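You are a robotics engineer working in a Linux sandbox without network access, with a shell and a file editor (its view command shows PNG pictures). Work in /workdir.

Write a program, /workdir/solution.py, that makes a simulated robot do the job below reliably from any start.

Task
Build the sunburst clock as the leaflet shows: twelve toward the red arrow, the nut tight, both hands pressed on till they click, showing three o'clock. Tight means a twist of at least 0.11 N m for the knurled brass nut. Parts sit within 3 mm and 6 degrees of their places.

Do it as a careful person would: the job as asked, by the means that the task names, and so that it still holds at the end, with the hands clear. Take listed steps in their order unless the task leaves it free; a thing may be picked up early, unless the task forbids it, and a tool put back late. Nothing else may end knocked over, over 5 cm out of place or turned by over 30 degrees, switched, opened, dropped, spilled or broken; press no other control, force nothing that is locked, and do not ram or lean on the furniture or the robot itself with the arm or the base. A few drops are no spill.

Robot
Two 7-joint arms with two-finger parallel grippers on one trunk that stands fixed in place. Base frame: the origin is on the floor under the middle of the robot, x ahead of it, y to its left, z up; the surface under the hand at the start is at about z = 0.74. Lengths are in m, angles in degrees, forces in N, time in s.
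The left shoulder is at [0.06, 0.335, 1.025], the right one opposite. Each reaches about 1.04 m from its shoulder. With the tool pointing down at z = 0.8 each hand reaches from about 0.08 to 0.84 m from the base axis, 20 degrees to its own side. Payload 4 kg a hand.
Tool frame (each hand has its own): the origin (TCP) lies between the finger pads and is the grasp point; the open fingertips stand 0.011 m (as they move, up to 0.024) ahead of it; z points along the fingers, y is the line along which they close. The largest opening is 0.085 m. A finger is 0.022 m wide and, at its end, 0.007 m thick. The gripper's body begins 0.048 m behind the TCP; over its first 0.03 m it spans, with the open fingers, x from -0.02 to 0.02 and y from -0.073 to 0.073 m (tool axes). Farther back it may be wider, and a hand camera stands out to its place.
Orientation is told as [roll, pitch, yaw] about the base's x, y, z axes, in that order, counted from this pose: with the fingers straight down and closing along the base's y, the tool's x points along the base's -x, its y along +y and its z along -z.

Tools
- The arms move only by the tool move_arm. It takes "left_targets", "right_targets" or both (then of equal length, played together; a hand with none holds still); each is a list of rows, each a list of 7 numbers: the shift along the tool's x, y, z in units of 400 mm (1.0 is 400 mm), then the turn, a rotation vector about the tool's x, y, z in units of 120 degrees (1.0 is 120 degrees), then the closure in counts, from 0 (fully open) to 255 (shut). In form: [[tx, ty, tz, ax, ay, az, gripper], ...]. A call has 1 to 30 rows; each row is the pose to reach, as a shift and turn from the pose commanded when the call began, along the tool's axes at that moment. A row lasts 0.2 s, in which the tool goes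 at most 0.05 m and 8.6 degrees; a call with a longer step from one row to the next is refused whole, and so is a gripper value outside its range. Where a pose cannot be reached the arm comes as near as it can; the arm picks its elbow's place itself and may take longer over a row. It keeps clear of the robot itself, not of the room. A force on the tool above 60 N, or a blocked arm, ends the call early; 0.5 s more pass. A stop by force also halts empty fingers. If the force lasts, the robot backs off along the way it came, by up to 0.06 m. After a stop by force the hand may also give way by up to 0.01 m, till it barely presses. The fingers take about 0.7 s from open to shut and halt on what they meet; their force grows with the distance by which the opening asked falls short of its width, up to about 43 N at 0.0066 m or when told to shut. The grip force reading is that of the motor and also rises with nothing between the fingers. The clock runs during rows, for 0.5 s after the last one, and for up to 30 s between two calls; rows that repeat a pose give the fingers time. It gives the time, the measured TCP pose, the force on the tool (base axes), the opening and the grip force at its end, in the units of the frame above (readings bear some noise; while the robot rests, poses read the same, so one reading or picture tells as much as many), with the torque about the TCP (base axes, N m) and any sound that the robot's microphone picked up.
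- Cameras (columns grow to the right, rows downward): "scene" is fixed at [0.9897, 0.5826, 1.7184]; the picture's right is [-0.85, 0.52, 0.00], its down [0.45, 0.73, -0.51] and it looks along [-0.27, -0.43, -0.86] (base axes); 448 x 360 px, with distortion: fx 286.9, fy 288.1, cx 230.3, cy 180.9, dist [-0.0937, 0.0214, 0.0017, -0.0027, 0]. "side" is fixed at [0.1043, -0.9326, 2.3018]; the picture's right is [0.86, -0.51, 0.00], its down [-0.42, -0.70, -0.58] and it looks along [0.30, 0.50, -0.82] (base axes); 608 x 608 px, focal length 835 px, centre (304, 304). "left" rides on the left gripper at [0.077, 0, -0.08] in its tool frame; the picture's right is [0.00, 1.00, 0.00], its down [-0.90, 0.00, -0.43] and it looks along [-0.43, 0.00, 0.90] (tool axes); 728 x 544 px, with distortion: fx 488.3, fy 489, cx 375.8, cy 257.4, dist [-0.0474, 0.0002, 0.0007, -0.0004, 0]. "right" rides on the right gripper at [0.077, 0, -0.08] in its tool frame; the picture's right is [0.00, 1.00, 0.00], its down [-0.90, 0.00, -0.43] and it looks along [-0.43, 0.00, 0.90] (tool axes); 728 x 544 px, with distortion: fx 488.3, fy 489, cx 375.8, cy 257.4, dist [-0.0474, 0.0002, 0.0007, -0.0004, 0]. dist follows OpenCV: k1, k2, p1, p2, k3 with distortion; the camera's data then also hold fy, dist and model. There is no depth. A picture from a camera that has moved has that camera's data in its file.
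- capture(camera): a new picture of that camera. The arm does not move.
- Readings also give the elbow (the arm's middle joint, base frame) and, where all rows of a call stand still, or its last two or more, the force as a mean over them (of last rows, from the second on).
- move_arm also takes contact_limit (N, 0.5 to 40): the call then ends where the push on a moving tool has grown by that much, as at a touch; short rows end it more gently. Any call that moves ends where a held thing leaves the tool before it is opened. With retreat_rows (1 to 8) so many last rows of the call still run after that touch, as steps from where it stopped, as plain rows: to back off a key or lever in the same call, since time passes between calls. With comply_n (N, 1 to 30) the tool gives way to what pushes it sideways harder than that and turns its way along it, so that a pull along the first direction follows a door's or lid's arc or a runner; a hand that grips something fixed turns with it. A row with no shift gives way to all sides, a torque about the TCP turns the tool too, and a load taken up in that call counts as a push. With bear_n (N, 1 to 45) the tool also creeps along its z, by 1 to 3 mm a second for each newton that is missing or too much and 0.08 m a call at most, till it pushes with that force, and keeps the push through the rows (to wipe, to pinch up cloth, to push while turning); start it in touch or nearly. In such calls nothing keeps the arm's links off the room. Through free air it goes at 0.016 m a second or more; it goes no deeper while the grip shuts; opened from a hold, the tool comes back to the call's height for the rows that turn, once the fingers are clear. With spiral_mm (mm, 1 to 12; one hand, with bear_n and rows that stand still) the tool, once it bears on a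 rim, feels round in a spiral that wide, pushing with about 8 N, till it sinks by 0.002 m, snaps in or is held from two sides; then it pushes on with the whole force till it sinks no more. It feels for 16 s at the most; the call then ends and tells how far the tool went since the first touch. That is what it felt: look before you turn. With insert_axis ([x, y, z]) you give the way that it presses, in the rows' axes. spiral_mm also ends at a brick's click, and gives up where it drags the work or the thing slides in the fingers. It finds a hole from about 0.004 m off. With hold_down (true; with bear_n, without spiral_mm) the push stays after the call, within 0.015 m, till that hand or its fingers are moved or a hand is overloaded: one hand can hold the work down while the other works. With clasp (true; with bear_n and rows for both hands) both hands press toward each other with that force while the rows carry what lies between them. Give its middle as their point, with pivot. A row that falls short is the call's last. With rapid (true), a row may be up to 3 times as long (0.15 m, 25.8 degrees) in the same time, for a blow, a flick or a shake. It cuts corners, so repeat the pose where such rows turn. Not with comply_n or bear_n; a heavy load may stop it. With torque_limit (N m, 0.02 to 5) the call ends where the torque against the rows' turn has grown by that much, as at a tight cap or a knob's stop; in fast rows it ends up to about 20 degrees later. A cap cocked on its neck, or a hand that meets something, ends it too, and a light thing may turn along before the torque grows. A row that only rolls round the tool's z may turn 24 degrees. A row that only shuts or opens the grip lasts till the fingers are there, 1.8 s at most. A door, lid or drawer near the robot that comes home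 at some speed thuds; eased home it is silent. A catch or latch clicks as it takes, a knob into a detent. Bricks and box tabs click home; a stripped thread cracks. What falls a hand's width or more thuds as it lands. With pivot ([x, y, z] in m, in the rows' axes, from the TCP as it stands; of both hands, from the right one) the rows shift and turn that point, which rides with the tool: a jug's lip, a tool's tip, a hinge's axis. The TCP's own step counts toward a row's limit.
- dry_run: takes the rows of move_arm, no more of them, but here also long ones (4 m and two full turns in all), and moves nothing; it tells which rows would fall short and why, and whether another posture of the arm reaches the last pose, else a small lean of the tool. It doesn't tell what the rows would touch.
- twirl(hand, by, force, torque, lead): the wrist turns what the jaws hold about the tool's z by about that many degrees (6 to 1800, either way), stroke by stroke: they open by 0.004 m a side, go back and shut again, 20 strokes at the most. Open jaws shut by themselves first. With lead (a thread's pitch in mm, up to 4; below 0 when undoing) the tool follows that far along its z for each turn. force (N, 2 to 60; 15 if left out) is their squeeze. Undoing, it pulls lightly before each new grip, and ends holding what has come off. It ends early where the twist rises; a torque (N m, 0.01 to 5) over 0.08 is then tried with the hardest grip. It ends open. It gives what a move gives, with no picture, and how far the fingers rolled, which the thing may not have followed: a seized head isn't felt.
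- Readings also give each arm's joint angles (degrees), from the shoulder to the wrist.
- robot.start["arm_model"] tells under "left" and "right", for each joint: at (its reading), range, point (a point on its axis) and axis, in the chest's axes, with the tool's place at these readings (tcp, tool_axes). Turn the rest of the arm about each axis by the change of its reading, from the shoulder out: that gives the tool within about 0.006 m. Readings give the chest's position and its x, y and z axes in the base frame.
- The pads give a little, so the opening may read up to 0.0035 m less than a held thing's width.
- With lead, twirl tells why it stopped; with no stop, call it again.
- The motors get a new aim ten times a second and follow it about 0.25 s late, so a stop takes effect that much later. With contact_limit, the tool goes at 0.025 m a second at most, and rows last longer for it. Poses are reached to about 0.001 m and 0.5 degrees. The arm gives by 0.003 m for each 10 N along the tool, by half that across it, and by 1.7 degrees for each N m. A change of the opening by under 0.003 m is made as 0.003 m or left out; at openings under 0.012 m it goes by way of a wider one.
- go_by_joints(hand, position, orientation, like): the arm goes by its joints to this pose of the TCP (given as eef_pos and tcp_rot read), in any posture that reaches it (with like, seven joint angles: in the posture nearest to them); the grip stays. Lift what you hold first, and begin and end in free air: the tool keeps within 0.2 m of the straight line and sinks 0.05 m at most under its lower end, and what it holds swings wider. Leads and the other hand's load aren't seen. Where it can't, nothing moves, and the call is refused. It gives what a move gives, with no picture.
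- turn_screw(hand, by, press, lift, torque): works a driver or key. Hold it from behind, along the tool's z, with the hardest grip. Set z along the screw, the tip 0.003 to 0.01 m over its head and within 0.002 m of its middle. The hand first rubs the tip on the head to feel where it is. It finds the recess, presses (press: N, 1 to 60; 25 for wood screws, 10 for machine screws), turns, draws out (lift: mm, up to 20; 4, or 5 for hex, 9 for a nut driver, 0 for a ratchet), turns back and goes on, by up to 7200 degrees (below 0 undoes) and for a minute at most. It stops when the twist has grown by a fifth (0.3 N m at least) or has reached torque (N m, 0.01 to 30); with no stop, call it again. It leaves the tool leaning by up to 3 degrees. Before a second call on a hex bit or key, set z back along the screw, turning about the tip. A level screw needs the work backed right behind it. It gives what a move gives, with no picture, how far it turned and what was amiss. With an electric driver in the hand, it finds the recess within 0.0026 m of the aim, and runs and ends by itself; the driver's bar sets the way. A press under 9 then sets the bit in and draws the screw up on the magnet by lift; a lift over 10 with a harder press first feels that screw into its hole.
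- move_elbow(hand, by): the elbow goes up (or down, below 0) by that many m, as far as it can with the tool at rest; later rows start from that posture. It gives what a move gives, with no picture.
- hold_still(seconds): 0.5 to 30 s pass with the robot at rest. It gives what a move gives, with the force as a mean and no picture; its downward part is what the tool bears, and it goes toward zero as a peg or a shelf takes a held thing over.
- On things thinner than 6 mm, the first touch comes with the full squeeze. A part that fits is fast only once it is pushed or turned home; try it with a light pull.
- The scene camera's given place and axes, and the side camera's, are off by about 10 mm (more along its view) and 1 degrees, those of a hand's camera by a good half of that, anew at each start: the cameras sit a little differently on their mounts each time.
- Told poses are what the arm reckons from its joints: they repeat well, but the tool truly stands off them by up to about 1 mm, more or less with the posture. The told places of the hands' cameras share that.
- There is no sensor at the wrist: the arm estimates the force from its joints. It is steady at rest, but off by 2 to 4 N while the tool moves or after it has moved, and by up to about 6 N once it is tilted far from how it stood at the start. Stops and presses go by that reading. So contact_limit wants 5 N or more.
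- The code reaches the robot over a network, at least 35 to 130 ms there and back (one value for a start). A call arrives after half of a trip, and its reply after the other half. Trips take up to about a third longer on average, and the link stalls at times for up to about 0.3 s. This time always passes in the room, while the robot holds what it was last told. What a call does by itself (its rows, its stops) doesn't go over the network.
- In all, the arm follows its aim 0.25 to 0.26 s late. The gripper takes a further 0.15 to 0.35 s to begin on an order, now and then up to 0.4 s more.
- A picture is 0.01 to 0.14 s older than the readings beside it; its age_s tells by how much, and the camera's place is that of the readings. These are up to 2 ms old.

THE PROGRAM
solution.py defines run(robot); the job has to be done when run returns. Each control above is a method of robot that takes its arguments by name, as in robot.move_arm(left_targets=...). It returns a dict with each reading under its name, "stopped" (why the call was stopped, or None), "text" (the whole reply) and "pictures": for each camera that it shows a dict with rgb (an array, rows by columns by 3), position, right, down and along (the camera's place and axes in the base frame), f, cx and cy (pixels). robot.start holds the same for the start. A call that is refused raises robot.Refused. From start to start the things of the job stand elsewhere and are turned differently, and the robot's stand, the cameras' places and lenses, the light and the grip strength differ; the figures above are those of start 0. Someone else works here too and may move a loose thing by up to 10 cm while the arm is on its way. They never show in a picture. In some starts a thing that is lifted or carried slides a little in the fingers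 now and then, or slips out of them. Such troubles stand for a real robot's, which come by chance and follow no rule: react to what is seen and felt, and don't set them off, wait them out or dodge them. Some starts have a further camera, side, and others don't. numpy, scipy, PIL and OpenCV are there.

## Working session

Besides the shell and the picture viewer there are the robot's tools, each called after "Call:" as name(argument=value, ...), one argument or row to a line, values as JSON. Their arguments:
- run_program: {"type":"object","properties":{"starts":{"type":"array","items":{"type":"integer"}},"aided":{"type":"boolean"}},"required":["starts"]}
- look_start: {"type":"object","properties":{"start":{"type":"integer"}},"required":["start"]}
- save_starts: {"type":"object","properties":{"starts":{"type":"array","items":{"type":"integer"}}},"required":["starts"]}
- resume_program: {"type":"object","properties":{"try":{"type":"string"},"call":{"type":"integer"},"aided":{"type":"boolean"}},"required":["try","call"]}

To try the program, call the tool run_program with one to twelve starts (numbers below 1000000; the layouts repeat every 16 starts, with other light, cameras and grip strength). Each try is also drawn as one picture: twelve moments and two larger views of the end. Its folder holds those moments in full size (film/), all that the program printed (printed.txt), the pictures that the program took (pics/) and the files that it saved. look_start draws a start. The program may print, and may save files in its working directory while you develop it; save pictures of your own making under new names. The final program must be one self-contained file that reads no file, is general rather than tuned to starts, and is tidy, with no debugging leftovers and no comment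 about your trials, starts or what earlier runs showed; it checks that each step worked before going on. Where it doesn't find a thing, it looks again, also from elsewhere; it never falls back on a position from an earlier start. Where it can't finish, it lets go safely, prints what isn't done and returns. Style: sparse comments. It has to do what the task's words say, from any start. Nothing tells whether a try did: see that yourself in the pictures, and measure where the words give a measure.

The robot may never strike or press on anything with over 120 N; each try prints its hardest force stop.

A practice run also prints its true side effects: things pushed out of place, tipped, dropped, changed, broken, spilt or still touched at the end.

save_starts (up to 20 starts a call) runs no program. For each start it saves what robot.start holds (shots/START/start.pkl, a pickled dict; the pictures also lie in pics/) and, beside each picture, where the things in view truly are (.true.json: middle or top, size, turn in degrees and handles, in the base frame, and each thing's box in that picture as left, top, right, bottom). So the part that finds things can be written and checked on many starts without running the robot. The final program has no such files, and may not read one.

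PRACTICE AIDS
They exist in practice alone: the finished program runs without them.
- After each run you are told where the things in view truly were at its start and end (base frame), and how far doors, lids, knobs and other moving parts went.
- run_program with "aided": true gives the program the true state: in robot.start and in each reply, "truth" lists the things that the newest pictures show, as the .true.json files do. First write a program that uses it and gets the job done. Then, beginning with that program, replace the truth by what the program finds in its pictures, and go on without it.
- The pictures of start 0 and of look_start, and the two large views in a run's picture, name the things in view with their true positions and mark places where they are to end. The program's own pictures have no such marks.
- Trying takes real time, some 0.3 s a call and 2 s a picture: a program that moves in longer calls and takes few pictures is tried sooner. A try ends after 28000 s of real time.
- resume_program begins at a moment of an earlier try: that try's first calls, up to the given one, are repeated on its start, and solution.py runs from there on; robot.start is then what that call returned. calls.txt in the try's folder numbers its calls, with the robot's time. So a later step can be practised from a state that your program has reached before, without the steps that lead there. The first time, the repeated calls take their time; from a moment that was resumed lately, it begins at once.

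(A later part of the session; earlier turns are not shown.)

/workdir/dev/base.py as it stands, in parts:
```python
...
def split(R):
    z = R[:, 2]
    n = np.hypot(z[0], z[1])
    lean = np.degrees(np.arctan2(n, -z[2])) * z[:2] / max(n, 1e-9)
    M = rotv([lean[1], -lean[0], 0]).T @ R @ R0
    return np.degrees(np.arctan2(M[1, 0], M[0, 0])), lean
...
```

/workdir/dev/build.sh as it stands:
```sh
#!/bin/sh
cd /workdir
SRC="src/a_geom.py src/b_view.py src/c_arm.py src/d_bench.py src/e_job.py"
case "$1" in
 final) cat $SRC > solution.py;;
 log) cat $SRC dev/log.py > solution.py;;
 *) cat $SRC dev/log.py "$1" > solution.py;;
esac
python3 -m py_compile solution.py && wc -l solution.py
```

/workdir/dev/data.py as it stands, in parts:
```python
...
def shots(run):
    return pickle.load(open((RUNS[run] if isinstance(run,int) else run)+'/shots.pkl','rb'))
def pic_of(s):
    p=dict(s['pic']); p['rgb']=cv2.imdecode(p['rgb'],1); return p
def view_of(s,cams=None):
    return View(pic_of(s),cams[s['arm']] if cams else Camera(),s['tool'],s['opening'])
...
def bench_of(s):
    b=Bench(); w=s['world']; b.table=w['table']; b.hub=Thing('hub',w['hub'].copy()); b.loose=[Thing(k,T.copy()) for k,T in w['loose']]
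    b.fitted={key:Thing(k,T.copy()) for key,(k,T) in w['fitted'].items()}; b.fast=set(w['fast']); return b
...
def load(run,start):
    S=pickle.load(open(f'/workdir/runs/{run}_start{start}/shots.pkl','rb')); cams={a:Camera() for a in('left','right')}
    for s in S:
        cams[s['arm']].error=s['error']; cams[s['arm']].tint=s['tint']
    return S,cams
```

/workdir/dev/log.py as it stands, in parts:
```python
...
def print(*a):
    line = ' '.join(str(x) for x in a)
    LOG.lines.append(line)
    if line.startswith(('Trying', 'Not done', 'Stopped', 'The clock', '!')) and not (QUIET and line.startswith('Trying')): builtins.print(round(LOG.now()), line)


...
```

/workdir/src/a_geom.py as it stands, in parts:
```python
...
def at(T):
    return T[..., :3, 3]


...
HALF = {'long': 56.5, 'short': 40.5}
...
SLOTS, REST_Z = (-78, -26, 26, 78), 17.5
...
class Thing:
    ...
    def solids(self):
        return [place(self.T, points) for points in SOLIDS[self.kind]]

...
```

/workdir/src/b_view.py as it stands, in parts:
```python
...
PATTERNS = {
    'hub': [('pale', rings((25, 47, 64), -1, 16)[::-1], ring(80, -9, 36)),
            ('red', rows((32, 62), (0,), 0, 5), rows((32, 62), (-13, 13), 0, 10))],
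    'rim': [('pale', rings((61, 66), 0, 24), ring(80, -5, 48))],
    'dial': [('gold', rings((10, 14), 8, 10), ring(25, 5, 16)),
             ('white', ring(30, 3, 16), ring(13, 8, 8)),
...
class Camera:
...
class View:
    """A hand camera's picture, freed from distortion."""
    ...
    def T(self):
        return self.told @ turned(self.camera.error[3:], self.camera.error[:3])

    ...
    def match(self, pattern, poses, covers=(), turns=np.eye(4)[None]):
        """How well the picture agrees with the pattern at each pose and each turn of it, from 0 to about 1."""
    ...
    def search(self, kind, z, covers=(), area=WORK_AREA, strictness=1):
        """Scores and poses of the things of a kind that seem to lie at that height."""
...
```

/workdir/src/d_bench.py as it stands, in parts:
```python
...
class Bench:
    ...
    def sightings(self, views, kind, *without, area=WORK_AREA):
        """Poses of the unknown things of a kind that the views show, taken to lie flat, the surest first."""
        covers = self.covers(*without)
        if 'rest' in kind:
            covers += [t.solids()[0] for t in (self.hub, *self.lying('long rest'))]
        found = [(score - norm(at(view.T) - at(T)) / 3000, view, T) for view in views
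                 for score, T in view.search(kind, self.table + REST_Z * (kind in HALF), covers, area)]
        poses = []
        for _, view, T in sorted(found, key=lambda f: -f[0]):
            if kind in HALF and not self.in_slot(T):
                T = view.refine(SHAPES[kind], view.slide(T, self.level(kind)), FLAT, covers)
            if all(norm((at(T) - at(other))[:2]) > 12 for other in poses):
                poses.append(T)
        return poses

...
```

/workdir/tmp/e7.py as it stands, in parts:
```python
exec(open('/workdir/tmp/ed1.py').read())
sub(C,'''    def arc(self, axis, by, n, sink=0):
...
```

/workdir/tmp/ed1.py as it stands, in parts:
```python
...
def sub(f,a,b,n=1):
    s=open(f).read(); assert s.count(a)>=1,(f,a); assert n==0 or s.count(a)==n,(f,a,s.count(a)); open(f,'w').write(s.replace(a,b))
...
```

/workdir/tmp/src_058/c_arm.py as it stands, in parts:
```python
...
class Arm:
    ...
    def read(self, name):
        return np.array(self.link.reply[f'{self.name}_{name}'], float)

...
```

```bash
cd /workdir; cat tmp/h11.py; cat dev/rebuild.py; cat tmp/ed1.py; cat dev/log.py; ls runs | tail -8; ls runs/058* | head
```

```text
exec(open('/workdir/dev/data.py').read())
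rows_=[]
for a in sys.argv[1:]:
    run,start=a.split(':'); S,cams=load(run,start)
    for a_,i in (('left',0),('right',2)):
        c=Camera(); View(pic_of(S[i]),c,S[i]['tool'],S[i]['opening']); cams[a_].dazzled=c.dazzled
    first=[s for s in S if s['world'] and s['world']['loose']][0]; b=bench_of(first); ref={t.kind:t for t in b.loose}
    V=[view_of(s,cams) for s in S[:4]]; line=[]
    for kind in ('long rest','short rest'):
        covers=[b.hub.solids()[-1],b.hub.solids()[0]]+([ref['long rest'].solids()[0]] if kind=='short rest' else [])
        F=[(s-norm(at(v.T)-at(T))/3000,sum(u.match(PATTERNS[kind],T[None],covers)[0] for u in V if u is not v),norm(at(T)-at(ref[kind].T))) for v in V for s,T in v.search(kind,b.table,covers)]
        F=np.array(F); good=F[:,2]<8
        m=lambda x: x[good].max()-(x[~good].max() if (~good).any() else -0.2)
        line+=[m(F[:,0]),m(F[:,0]+F[:,1])]
    print(start,int(start)%16,np.round(line,2))
exec(open('/workdir/dev/data.py').read())
import json
def cam_pose(p):
    T=np.eye(4); T[:3,:3]=Rotation.from_matrix(np.array([p[k] for k in('right','down','along')]).T).as_matrix(); T[:3,3]=1000*np.array(p['position']); return T
def views_from(d,n,ref=('062',323)):
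    """Views of a run of the final build, from its pics; the mounts as told are taken from a logged run."""
    S,_=load(*ref); M={s['arm']:inv(s['tool'])@cam_pose(s['pic']) for s in S[:4]}; cams={a:Camera() for a in M}
    P=sorted([p for p in glob.glob(d+'/pics/*.png') if not os.path.basename(p).startswith('000')],key=lambda p:int(os.path.basename(p).split('_')[0]))
    V=[]
    for p in P[:n]:
        pic=json.load(open(p[:-4]+'.json')); pic['rgb']=cv2.imread(p)[:,:,::-1]; a=p[:-4].split('_')[-1]
        V.append(View(pic,cams[a],cam_pose(pic)@inv(M[a]),85.2))
    return V
import re
def sub(f,a,b,n=1):
    s=open(f).read(); assert s.count(a)>=1,(f,a); assert n==0 or s.count(a)==n,(f,a,s.count(a)); open(f,'w').write(s.replace(a,b))
A,B,C,D,J=['/workdir/src/'+x for x in('a_geom.py','b_view.py','c_arm.py','d_bench.py','e_job.py')]


import pickle, traceback, builtins


class Log:
    def __init__(self):
        self.lines, self.shots, self.job, self.stack = [], [], None, []

    def now(self):
        if not self.job: return 0
        return self.job.link.reply['time_s']

    def attach(self, robot):
        log = self
        init = Worker.__init__
        def made(job, robot):
            init(job, robot); log.job = job
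        Worker.__init__ = made
        vinit = View.__init__
        def seen(v, picture, camera, tool, opening):
            vinit(v, picture, camera, tool, opening)
            j = log.job; arm = [a for a in j.arms if a.camera is camera][0]
            pic = dict(picture); pic['rgb'] = cv2.imencode('.png', np.asarray(pic['rgb']))[1]
            log.shots.append(dict(tag=log.stack[-1] if log.stack else '', arm=arm.name, pic=pic, tool=tool, opening=opening, truth=None, time=log.now(),
                                  held=arm.held and (arm.held.kind, arm.hold.copy()), world=log.world(), error=camera.error.copy(), tint=camera.tint))
            log.lines.append('      shot %d %s' % (len(log.shots) - 1, log.shots[-1]['tag']))
        View.__init__ = seen
        call = Link.call
        log.calls = 0
        def called(link, name, **a):
            r = call(link, name, **a)
            extra = [l for l in r['text'].split('\n') if 'heard' in l or 'spiral' in l or 'first touch' in l]
            if r['stopped'] or extra: log.lines.append('      %.0f %s %s' % (log.now(), str(r['stopped'])[:110], extra))
            return r
        Link.call = called
        go = Arm.go
        def went(arm, goal, **o):
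            try: go(arm, goal, **o)
            except Trouble as t:
                miss = inv(arm.tool) @ goal
                print('  go', arm.name, at(goal).round(), round(heading(goal)), round(tilt(goal)), 'miss', at(miss).round(1), rotvec(miss).round(1), arm.read('joint angles').round())

                raise
        Arm.go = went
        move = Arm.move
        log.forces = []
        def moving(arm, goal, **o):
            before = arm.tool
            r = move(arm, goal, **o)
            if log.stack[-1:] == ['insert'] and arm.held and o.get('settle'):
                T = arm.tool @ arm.hold
                log.forces.append('%.1f(%.1f)' % (arm.read('contact_force') @ T[:3, 0], (at(arm.tool) - at(goal)) @ T[:3, 0]))
            if log.stack[-1:] == ['seat'] and arm.held: log.forces.append('%.1f,%.1f,%.1f' % tuple(at(arm.tool) - at(goal)))
            if log.stack[-1:] == ['shove']: print('     shove', at(arm.tool).round(), round(tilt(arm.tool)), arm.read('contact_force').round(1))
            return r
        Arm.move = moving
        for name in ('overview', 'prepare', 'inspect', 'reach_for', 'carry', 'insert', 'seat', 'turn', 'screw', 'push_home', 'put_aside', 'put_away', 'drag', 'turn_over', 'press', 'loosen', 'twist', 'take_stock', 'find_again', 'shove', 'bare_length'):
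            self.trace(name)

    def world(self):
        j = self.job
        return j.hub and dict(hub=j.hub.T.copy(), loose=[(t.kind, t.T) for t in j.loose], fitted={k: (t.kind, t.T) for k, t in j.fitted.items()}, fast=set(j.fast), table=j.table)

    def trace(self, name):
        f = getattr(Job, name); log = self
        def g(job, *a, **k):
            p = a[0] if a else None
            if name == 'reach_for':
                T = p.thing.T @ p.grasp
                print('%4.0f take %s %s c%.0f %s %.0f/%.0f' % (log.now(), p.thing.kind, p.arm.name[0], p.cost, at(p.thing.T).round().astype(int), tilt(T), tilt(p.goal @ p.grasp)))
            elif name in ('insert', 'turn', 'screw', 'loosen', 'push_home', 'put_aside', 'put_away', 'press', 'drag', 'turn_over'):
                print('%4.0f' % log.now(), name, *[x for x in a if isinstance(x, (str, int))])
            if name == 'carry': hold = p.hold
            if name == 'find_again': before = a[1].T
            if name == 'twist': h0 = heading(p.tool); grip = Arm.grip; marks = []; p.grip = lambda o: (marks.append((round(float(wrap(heading(p.tool) - h0))), float(p.read('grasp_force')), float(p.read('moment')[2]))), grip(p, o))
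            log.stack.append(name)
            try: r = f(job, *a, **k)
            finally:
                log.stack.pop()
                if name == 'seat': print('     seat', *log.forces); log.forces.clear()
            if name == 'bare_length': print('     lane', r)
            if name == 'insert': print('     forces', *log.forces); log.forces.clear()
            if name == 'carry': print('     held', (at(p.hold) - at(hold)).round(1), round(float(tilt(inv(hold) @ p.hold)), 1))
            if name == 'twist': del p.grip; print('     twist', a[2], marks[0][2], marks[-1], r)
            if name == 'find_again': print('     again', r, (at(a[1].T) - at(before)).round(1), round(float(wrap(yaw_of(a[1].T) - yaw_of(before))), 1))
            if name == 'prepare': print('     cams', *[x.camera.error.round(1) for x in job.arms], 'hub', at(job.hub.T).round(1))
            if name == 'take_stock': print('     stock', *['%s%s' % (t.kind, at(t.T).round().astype(int)) for t in job.loose], 'lacking', [k for k in KIT if job.lacking(k)])
            if name == 'inspect':
                print('     hub', at(job.hub.T)[:2].round(1), '%.1f' % yaw_of(job.hub.T),
                      *['%s:%.1f' % (key, job.misfit(key)[0, 3] if key in RAY_FOR else norm(at(job.misfit(key))[:2]) if key in ('bezel', 'nut') else yaw_of(job.misfit(key))) for key in job.fitted])
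            return r
        setattr(Job, name, g)

    def dump(self):
        import resource; self.lines.append('peak MB %d' % (resource.getrusage(resource.RUSAGE_SELF).ru_maxrss // 1024))
        open('log.txt', 'w').write('\n'.join(self.lines) + '\n')
        pickle.dump(self.shots, open('shots.pkl', 'wb'))


LOG = Log(); QUIET = False


def print(*a):
    line = ' '.join(str(x) for x in a)
    LOG.lines.append(line)
    if line.startswith(('Trying', 'Not done', 'Stopped', 'The clock', '!')) and not (QUIET and line.startswith('Trying')): builtins.print(round(LOG.now()), line)


_run = run


def run(robot):
    LOG.attach(robot)
    try:
        (globals().get('experiment') or _run)(robot)
    except Exception:
        print('! crash', traceback.format_exc()[-900:])
    finally:
        LOG.dump()
058_start323
058_start324
058_start325
058_start326
059_start322
060_start322
061_start322
062_start323
runs/058_start320:
calls.txt
film
film.png
pics
printed.txt
solution.py

runs/058_start321:
calls.txt
```

```bash
cd /workdir; cat dev/data.py; ls -d runs/*/shots.pkl | sed 's#runs/##; s#/shots.pkl##' | tr '\n' ' '; df -h /workdir | tail -1
```

```text
import sys,pickle,glob,time,os
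for f in ('src/a_geom.py','src/b_view.py','src/d_bench.py'): exec(open('/workdir/'+f).read())
def from_truth(t):
    n=t['name']; c=np.array(t['centre'])*1000; a=t['yaw']+90
    if 'hub' in n: return Thing('hub',pose(*c,a))
    if 'rest' in n: return Thing('long rest' if t['size'][1]>0.08 else 'short rest',pose(c[0],c[1],c[2]-9,a))
    if 'ray' in n: return Thing(n.split()[0],pose(c[0],c[1],757.5 if abs(c[2]-758)<1 else c[2],a))
    if 'dial' in n: return Thing('dial',pose(c[0],c[1],t['foot_top_z'][0]*1000,a))
    if 'bezel' in n: return Thing('bezel',pose(c[0],c[1],c[2]-6,a))
    if 'nut' in n: return Thing('nut',pose(c[0],c[1],c[2]-4,a))
    if 'red' in n: return Thing('red',pose(c[0],c[1],c[2]-4,a-90)@pose(-13.7))
    if 'black' in n: return Thing('black',pose(c[0],c[1],c[2]-4,a)@pose(-21.7))
RUNS={int(p.split('start')[1]):p for p in sorted(glob.glob('/workdir/runs/020_start*')+glob.glob('/workdir/runs/022_start*'))}
def shots(run):
    return pickle.load(open((RUNS[run] if isinstance(run,int) else run)+'/shots.pkl','rb'))
def pic_of(s):
    p=dict(s['pic']); p['rgb']=cv2.imdecode(p['rgb'],1); return p
def view_of(s,cams=None):
    return View(pic_of(s),cams[s['arm']] if cams else Camera(),s['tool'],s['opening'])
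def cams_of(r,S,calibrated=True):
    cams={a:Camera() for a in ('left','right')}
    for s in S[:4]: view_of(s,cams)
    if calibrated:
        for a in cams: cams[a].error=MOUNTS[r,a]
    return cams
def things_of(s): return [t for t in map(from_truth,s['truth'] or []) if t]
def bgr(a): return np.clip(a,0,255).astype(np.uint8)[:,:,::-1].copy()
def mont(ims,cols,path,scale=1):
    h=max(i.shape[0] for i in ims); w=max(i.shape[1] for i in ims)
    rows=(len(ims)+cols-1)//cols
    M=np.zeros((rows*h,cols*w,3),np.uint8)
    for k,i in enumerate(ims):
        if i.ndim==2: i=np.dstack([i]*3)
        M[k//cols*h:k//cols*h+i.shape[0],k%cols*w:k%cols*w+i.shape[1]]=i
    if scale!=1: M=cv2.resize(M,None,fx=scale,fy=scale,interpolation=cv2.INTER_AREA if scale<1 else cv2.INTER_CUBIC)
    cv2.imwrite(path,M)
def overlay(v,things,grip=False,sc=1,col=(0,255,0),im=None):
    if im is None: im=cv2.resize(bgr(v.rgb),None,fx=sc,fy=sc,interpolation=cv2.INTER_CUBIC)
    def hull(P,col):
        uv=(v.pixel(P)+0.5)*sc-0.5
        if np.abs(uv).max()>1e4: return
        cv2.polylines(im,[(cv2.convexHull(np.ascontiguousarray(uv,np.float32))*16).astype(np.int32)],True,col,1,cv2.LINE_AA,4)
    for t in things:
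        for c,P in SHAPES[t.kind]: hull(place(t.T,P),col)
    if grip:
        for P in gripper(v.opening): hull(place(v.tool,P),(0,255,255))
    return im
MOUNTS=pickle.load(open('/workdir/dev/mounts.pkl','rb')) if os.path.exists('/workdir/dev/mounts.pkl') else {}
def start_view(i,a):
    import json
    st=pickle.load(open(f'/workdir/shots/{i}/start.pkl','rb')); r,p,y=st[a+'_tcp_rot']
    tool=pose(*1000*np.array(st[a+'_eef_pos']),y,0,p)@pose(roll=r)@pose(yaw=180)@DOWN
    t=json.load(open(f'/workdir/shots/{i}/pics/000_{a}.true.json')); t=t if isinstance(t,list) else t['things']
    return View(st['pictures'][a],Camera(),tool,85.2),[x for x in map(from_truth,t) if x]

def err(kind,T,true):
    dy=wrap(yaw_of(T)-yaw_of(true))
    if 'rest' in kind: dy=wrap(2*dy)/2
    if kind in('nut','bezel'): dy=0
    return np.r_[at(T)-at(true),dy]
def bench_of(s):
    b=Bench(); w=s['world']; b.table=w['table']; b.hub=Thing('hub',w['hub'].copy()); b.loose=[Thing(k,T.copy()) for k,T in w['loose']]
    b.fitted={key:Thing(k,T.copy()) for key,(k,T) in w['fitted'].items()}; b.fast=set(w['fast']); return b
def table(R,names='dx dy dz dyaw'):
    for k in R:
        a=np.array(R[k],float); e=a[:,:4]; d=norm(e[:,:2],axis=1); w=d.argmax()
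        print('%-10s n%3d'%(k,len(a)),'mean',e.mean(0),'sd',e.std(0),'xy90/max',np.percentile(d,(90,100)),'at',a[w,4:].astype(int),'yawmax %.1f'%np.abs(e[:,3]).max(),a[np.abs(e[:,3]).argmax(),4:].astype(int))
import collections
np.set_printoptions(precision=2,suppress=True,linewidth=200)
def load(run,start):
    S=pickle.load(open(f'/workdir/runs/{run}_start{start}/shots.pkl','rb')); cams={a:Camera() for a in('left','right')}
    for s in S:
        cams[s['arm']].error=s['error']; cams[s['arm']].tint=s['tint']
    return S,cams
003_start0 004_start0 005_start0 005_start3 006_start3 007_start3 008_start3 009_start3 011_start3 014_start3 015_start3 020_start0 020_start3 022_start1 022_start10 022_start11 022_start12 022_start14 022_start15 022_start2 022_start4 022_start5 022_start6 022_start7 022_start9 025_start100 025_start101 025_start103 025_start104 025_start105 025_start111 025_start112 025_start114 025_start129 029_start101 030_start100 030_start101 030_start114 031_start107 031_start110 031_start117 031_start119 031_start125 031_start130 032_start125 033_start125 034_start131 034_start132 034_start134 034_start139 034_start141 034_start146 035_start141 036_start141 037_start132 039_start132 040_start132 041_start149 041_start151 041_start152 041_start153 041_start154 041_start156 041_start157 042_start149 043_start149 044_start160 044_start161 044_start165 044_start167 044_start171 044_start174 044_start175 048_start1048 048_start165 048_start173 048_start176 048_start187 049_start1000 049_start1001 049_start1002 049_start1004 049_start1005 049_start1007 050_start202 050_start206 050_start208 050_start209 050_start213 050_start219 050_start220 051_start1001 051_start1002 051_start1004 051_start1007 052_start1001 053_start1004 054_start1007 055_start1007 056_start1007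 057_start1000 057_start1003 057_start1006 057_start1009 057_start1010 057_start1013 059_start322 060_start322 061_start322 062_start323 /dev/vda        252G   12G   70G  15% /
```

```bash
cd /workdir; cat > tmp/h12.py <<'E'
exec(open('/workdir/dev/data.py').read())
for a in sys.argv[1:]:
    run,start=a.split(':'); S,cams=load(run,start)
    for a_,i in (('left',0),('right',2)):
        c=Camera(); View(pic_of(S[i]),c,S[i]['tool'],S[i]['opening']); cams[a_].dazzled=c.dazzled
    first=[s for s in S if s['world'] and s['world']['loose']][0]; b=bench_of(first); ref={t.kind:t for t in b.loose}
    V=[view_of(s,cams) for s in S[:4]]; line=[]
    for kind in ('long rest','short rest'):
        if kind not in ref: line.append('noref'); continue
        covers=[b.hub.solids()[-1],b.hub.solids()[0]]+([ref['long rest'].solids()[0]] if kind=='short rest' else [])
        F=[(s-norm(at(v.T)-at(T))/3000,sum(u.match(PATTERNS[kind],T[None],covers)[0] for u in V if u is not v),norm(at(T)-at(ref[kind].T))) for v in V for s,T in v.search(kind,b.table,covers)]
        if not F: line.append('none'); continue
        F=np.array(F); good=F[:,2]<8
        if not good.any(): line.append('nogood %s'%F.round(2).tolist()); continue
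        m=lambda x: x[good].max()-(x[~good].max() if (~good).any() else -0.2)
        line+=['%.2f/%.2f d%.1f/%.1f'%(m(F[:,0]),m(F[:,0]+F[:,1]),F[F[:,0].argmax(),2],F[(F[:,0]+F[:,1]).argmax(),2])]
    print(start,int(start)%16,*line,sep=' | ',flush=True)
E
(timeout 560 python3 tmp/h12.py 062:323 059:322 057:1000 057:1003 057:1006 057:1009 057:1010 057:1013 050:202 050:206 050:208 050:209 050:213 050:219 050:220 > tmp/o1.txt 2>&1 &
timeout 560 python3 tmp/h12.py 049:1001 049:1002 049:1004 049:1005 049:1007 048:1048 048:165 048:173 048:176 048:187 044:160 044:161 044:167 044:171 044:174 044:175 041:151 041:153 034:131 034:132 034:134 > tmp/o2.txt 2>&1; wait); cat tmp/o1.txt tmp/o2.txt
```

```text
323 | 3 | nogood [[0.33, 0.53, 11.03], [0.25, 0.0, 40.66], [0.38, 0.5, 8.91], [0.24, 0.14, 49.66]] | 0.10/0.42 d0.0/0.7
322 | 2 | 0.39/1.08 d0.0/0.0 | 0.20/0.55 d0.0/1.0
1000 | 8 | 0.45/1.01 d0.0/0.0 | 0.22/0.70 d0.0/0.0
1003 | 11 | 0.31/0.38 d0.0/0.0 | 0.88/1.87 d0.0/0.0
1006 | 14 | 0.14/0.42 d0.0/0.7 | 0.33/0.85 d0.0/0.0
1009 | 1 | 0.42/0.29 d0.0/0.0 | 0.34/0.61 d0.0/0.0
1010 | 2 | 0.42/0.67 d0.0/0.0 | 0.03/0.11 d0.0/0.0
1013 | 5 | 0.64/1.33 d0.0/0.0 | 0.35/0.80 d0.0/0.0
202 | 10 | 0.58/1.48 d0.0/0.0 | 0.40/0.68 d0.0/0.0
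206 | 14 | 0.17/0.55 d0.0/0.6 | 0.42/0.71 d0.0/0.0
208 | 0 | 0.49/1.09 d0.0/1.0 | 0.39/0.96 d0.0/0.0
209 | 1 | 0.44/0.17 d0.0/0.0 | 0.24/0.45 d0.0/0.0
213 | 5 | 0.59/1.30 d0.0/1.1 | 0.23/0.48 d0.0/7.6
219 | 11 | 0.31/0.12 d0.0/0.0 | 0.48/1.10 d0.0/0.6
220 | 12 | 0.34/1.06 d0.0/1.5 | 0.19/0.49 d0.0/6.0
1001 | 9 | 0.49/1.00 d0.0/0.0 | 0.36/0.36 d0.0/0.0
1002 | 10 | 0.48/1.13 d0.0/0.0 | 0.41/0.60 d0.0/0.0
1004 | 12 | 0.41/0.80 d0.0/5.8 | 0.25/0.55 d0.0/0.0
1005 | 13 | 0.51/1.06 d0.0/1.3 | 0.90/0.90 d0.0/0.0
1007 | 15 | 0.37/0.54 d0.0/0.0 | 0.24/0.17 d0.0/0.0
1048 | 8 | 0.46/0.96 d0.0/4.0 | 0.09/0.48 d0.0/0.0
165 | 5 | 0.64/1.28 d0.0/5.0 | 0.17/0.32 d0.0/0.0
173 | 13 | 0.39/1.02 d0.0/0.0 | 0.49/0.49 d0.0/0.0
176 | 0 | 0.42/0.97 d0.0/4.8 | 0.30/0.70 d0.0/0.0
187 | 11 | 0.27/0.51 d0.0/0.0 | 0.91/1.09 d0.0/0.0
160 | 0 | 0.34/1.09 d0.0/1.4 | 0.42/1.12 d0.0/0.0
161 | 1 | 0.95/1.31 d0.0/0.0 | 0.25/0.41 d0.0/0.0
167 | 7 | 0.35/0.91 d0.0/0.0 | 0.40/0.78 d0.0/0.0
171 | 11 | 0.44/0.71 d0.0/0.0 | 0.30/0.56 d0.0/0.7
174 | 14 | 0.17/0.47 d0.0/0.0 | 0.43/0.27 d0.0/0.0
175 | 15 | 0.74/1.43 d0.0/0.0 | 0.16/0.46 d0.0/2.2
151 | 7 | 0.40/0.90 d0.0/0.2 | 0.24/0.71 d0.0/0.0
153 | 9 | 0.48/1.02 d0.0/0.0 | 0.41/0.41 d0.0/0.0
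131 | 3 | 0.32/0.84 d0.0/0.0 | 0.08/0.44 d0.0/0.0
132 | 4 | 0.47/0.80 d0.0/0.0 | 0.41/0.99 d0.0/0.0
134 | 6 | 0.51/1.67 d0.0/0.0 | 0.30/0.21 d0.0/0.0
```

```bash
cd /workdir; cp -r src tmp/src_062; cat > tmp/e.py <<'E'
exec(open('/workdir/tmp/ed1.py').read())
sub(D,"""                 for score, T in view.search(kind, self.table + REST_Z * (kind in HALF), covers, area)]
        poses = []
""","""                 for score, T in view.search(kind, self.table + REST_Z * (kind in HALF), covers, area)]
        if 'rest' in kind:  # half hidden under its rays, it is easily misplaced from one side alone
            found = [(score + sum(v.match(PATTERNS[kind], T[None], covers)[0] for v in views if v is not view) / 2, view, T)
                     for score, view, T in found]
        poses = []
""")
E
python3 tmp/e.py; dev/build.sh log
```

```text
1856 solution.py
```

Call:
run_program(
  starts=[322,323,1010],
  aided=true,
)

```text
start 322: the program ran to its end; ended at 874 s after 470 calls; force stops 0; side effects: none; picture: runs/063_start322/film.png
truly, at the start (base frame, m): long gold ray middle [0.565, 0.403, 0.758], turned -57.0 degrees; long gold ray middle [0.594, 0.36, 0.758], turned -57.0 degrees; long gold ray middle [0.622, 0.316, 0.758], turned -57.0 degrees; long gold ray middle [0.65, 0.273, 0.758], turned -57.0 degrees; short brown ray middle [0.566, -0.215, 0.758], turned -95.0 degrees; short brown ray middle [0.561, -0.267, 0.758], turned -95.0 degrees; short brown ray middle [0.556, -0.318, 0.758], turned -95.0 degrees; short brown ray middle [0.552, -0.37, 0.758], turned -95.0 degrees; clock dial middle [0.822, 0.373, 0.747], turned -78.0 degrees; plaited bezel middle [0.716, -0.146, 0.746], turned 20.0 degrees; knurled brass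 nut middle [0.64, 0.491, 0.744], turned -169.0 degrees; short red hand middle [0.878, -0.013, 0.744], turned -45.0 degrees; long black hand middle [0.76, -0.282, 0.744], turned 106.0 degrees; ray rest middle [0.606, 0.337, 0.749], turned -57.0 degrees; ray rest middle [0.556, -0.292, 0.749], turned -95.0 degrees; clock hub middle [0.695, 0.05, 0.778], turned -90.0 degrees
truly, at the end (base frame, m): long gold ray middle [0.697, -0.049, 0.766], turned -177.0 degrees; long gold ray middle [0.697, 0.149, 0.764], turned 0.0 degrees; long gold ray middle [0.597, 0.049, 0.765], turned 92.0 degrees; long gold ray middle [0.794, 0.051, 0.766], turned -88.0 degrees; short brown ray middle [0.754, -0.009, 0.765], turned -135.0 degrees; short brown ray middle [0.754, 0.11, 0.766], turned -44.0 degrees; short brown ray middle [0.638, -0.009, 0.765], turned 138.0 degrees; short brown ray middle [0.638, 0.109, 0.767], turned 43.0 degrees; clock dial middle [0.696, 0.05, 0.784], turned -88.0 degrees; plaited bezel middle [0.696, 0.05, 0.784], turned 19.0 degrees; knurled brass nut middle [0.696, 0.05, 0.795], turned 10.0 degrees; short red hand middle [0.696, 0.037, 0.805], turned -90.0 degrees; long black hand middle [0.717, 0.05, 0.813], turned -89.0 degrees; ray rest middle [0.603, 0.337, 0.749], turned -57.0 degrees; ray rest middle [0.556, -0.291, 0.749], turned -95.0 degrees
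874 The clock is built.

start 323: the program ran to its end; ended at 832 s after 464 calls; force stops 0; side effects: none; picture: runs/063_start323/film.png
truly, at the start (base frame, m): long gold ray middle [0.559, 0.358, 0.758], turned -92.0 degrees; long gold ray middle [0.557, 0.306, 0.758], turned -92.0 degrees; long gold ray middle [0.555, 0.254, 0.758], turned -92.0 degrees; long gold ray middle [0.554, 0.202, 0.758], turned -92.0 degrees; short brown ray middle [0.545, -0.177, 0.758], turned -83.0 degrees; short brown ray middle [0.551, -0.229, 0.758], turned -83.0 degrees; short brown ray middle [0.558, -0.28, 0.758], turned -83.0 degrees; short brown ray middle [0.565, -0.332, 0.758], turned -83.0 degrees; clock dial middle [0.785, 0.206, 0.747], turned -74.0 degrees; plaited bezel middle [0.707, -0.281, 0.746], turned -178.0 degrees; knurled brass nut middle [0.669, 0.306, 0.744], turned -82.0 degrees; short red hand middle [0.867, -0.346, 0.744], turned -64.0 degrees; long black hand middle [0.719, -0.155, 0.744], turned -36.0 degrees; ray rest middle [0.554, 0.28, 0.749], turned -92.0 degrees; ray rest middle [0.552, -0.255, 0.749], turned -83.0 degrees; clock hub middle [0.695, 0.0, 0.778], turned -90.0 degrees
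truly, at the end (base frame, m): long gold ray middle [0.696, -0.099, 0.766], turned 179.0 degrees; long gold ray middle [0.697, 0.099, 0.764], turned -2.0 degrees; long gold ray middle [0.597, 0.0, 0.765], turned 90.0 degrees; long gold ray middle [0.795, 0.0, 0.766], turned -89.0 degrees; short brown ray middle [0.754, 0.06, 0.766], turned -43.0 degrees; short brown ray middle [0.755, -0.058, 0.765], turned -134.0 degrees; short brown ray middle [0.637, -0.058, 0.765], turned 134.0 degrees; short brown ray middle [0.637, 0.059, 0.767], turned 45.0 degrees; clock dial middle [0.696, 0.001, 0.784], turned -90.0 degrees; plaited bezel middle [0.697, 0.0, 0.784], turned -121.0 degrees; knurled brass nut middle [0.696, 0.0, 0.795], turned -83.0 degrees; short red hand middle [0.696, -0.013, 0.805], turned -90.0 degrees; long black hand middle [0.717, 0.001, 0.813], turned -88.0 degrees; ray rest middle [0.553, 0.281, 0.749], turned -92.0 degrees; ray rest middle [0.551, -0.255, 0.749], turned -83.0 degrees
832 The clock is built.

start 1010: the program ran to its end; ended at 827 s after 465 calls; force stops 0; side effects: none; picture: runs/063_start1010/film.png
truly, at the start (base frame, m): long gold ray middle [0.565, 0.404, 0.758], turned -57.0 degrees; long gold ray middle [0.594, 0.36, 0.758], turned -57.0 degrees; long gold ray middle [0.622, 0.316, 0.758], turned -57.0 degrees; long gold ray middle [0.65, 0.273, 0.758], turned -57.0 degrees; short brown ray middle [0.566, -0.215, 0.758], turned -95.0 degrees; short brown ray middle [0.561, -0.266, 0.758], turned -95.0 degrees; short brown ray middle [0.557, -0.318, 0.758], turned -95.0 degrees; short brown ray middle [0.552, -0.37, 0.758], turned -95.0 degrees; clock dial middle [0.822, 0.374, 0.747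], turned -77.0 degrees; plaited bezel middle [0.716, -0.146, 0.746], turned 20.0 degrees; knurled brass nut middle [0.639, 0.492, 0.744], turned -169.0 degrees; short red hand middle [0.878, -0.012, 0.744], turned -45.0 degrees; long black hand middle [0.76, -0.282, 0.744], turned 106.0 degrees; ray rest middle [0.606, 0.337, 0.749], turned -57.0 degrees; clock hub middle [0.695, 0.05, 0.778], turned -90.0 degrees; ray rest middle [0.556, -0.292, 0.749], turned -95.0 degrees
truly, at the end (base frame, m): long gold ray middle [0.695, -0.049, 0.766], turned 178.0 degrees; long gold ray middle [0.695, 0.149, 0.764], turned -1.0 degrees; long gold ray middle [0.597, 0.049, 0.765], turned 91.0 degrees; long gold ray middle [0.795, 0.05, 0.766], turned -89.0 degrees; short brown ray middle [0.636, 0.108, 0.767], turned 47.0 degrees; short brown ray middle [0.754, 0.109, 0.766], turned -43.0 degrees; short brown ray middle [0.637, -0.01, 0.765], turned 137.0 degrees; short brown ray middle [0.755, -0.009, 0.765], turned -138.0 degrees; clock dial middle [0.696, 0.05, 0.784], turned -90.0 degrees; plaited bezel middle [0.695, 0.049, 0.784], turned 49.0 degrees; knurled brass nut middle [0.696, 0.05, 0.795], turned -9.0 degrees; short red hand middle [0.696, 0.037, 0.805], turned -90.0 degrees; long black hand middle [0.717, 0.051, 0.813], turned -87.0 degrees; ray rest middle [0.605, 0.337, 0.749], turned -57.0 degrees; ray rest middle [0.556, -0.293, 0.749], turned -95.0 degrees
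827 The clock is built.
```

```bash
cd /workdir; grep -n -A14 "take bezel" runs/063_start322/log.txt | cut -c1-200 | head -40; dev/build.sh final; cp solution.py tmp/final_063.py
```

```text
20:  82 take bezel r c23 [ 716 -146  740] 0/0
21-      shot 16 reach_for
22-     again True [ 0.1 -0.   0. ] 0.0
23-     held [0. 0. 0.] 0.0
24-     lane 200
25- 120 insert 0
26-      shot 17 inspect
27-     hub [694.7  49.6] -0.1
28- 131 take long l c22 [650 272 757] 20/21
29-      shot 18 reach_for
30-     again True [0.8 0.6 0. ] 0.1
31-      shot 19 carry
32-     held [-1.6  0.   0. ] 0.0
33-      shot 20 inspect
34-     hub [694.3  50. ] 0.1 0:-2.3
--
117: 486 take bezel r c0 [ 705 -395  740] 0/0
118-      shot 50 reach_for
119-     again True [-0.2 -0.5  0. ] 0.0
120-     held [0. 0. 0.] 0.0
121-      510 stopped in row 4 (right hand): the force on the tool changed by as much as was asked; the commanded pose now l []
122-      527 None ['the right tool went since the first touch: [0.0002, 0.0002, -0.0026]']
123-      shot 51 inspect
124-     hub [696.5  50.3] 0.5 0:-3.1 180:-2.2 -90:-1.9 90:-3.8 -45:-2.5 45:-1.9 -135:-1.2 135:-0.5 dial:1.3 bezel:1.1
125-     seat 0.1,-0.3,0.3 -0.6,0.5,-0.5 0.2,-0.3,0.7 0.5,-0.1,5.5 -0.4,0.3,2.5
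126-      shot 52 inspect
127-     hub [696.4  50.5] 0.4 0:-3.3 180:-1.8 -90:-1.8 90:-3.6 -45:-2.7 45:-1.9 -135:-1.2 135:-0.3 dial:1.2 bezel:1.2
128- 546 take nut l c0 [639 491 740] 0/0
129-      shot 53 reach_for
130-     again True [ 0.2 -0.1  0. ] 0.0
131-      shot 54 carry
1736 solution.py
```

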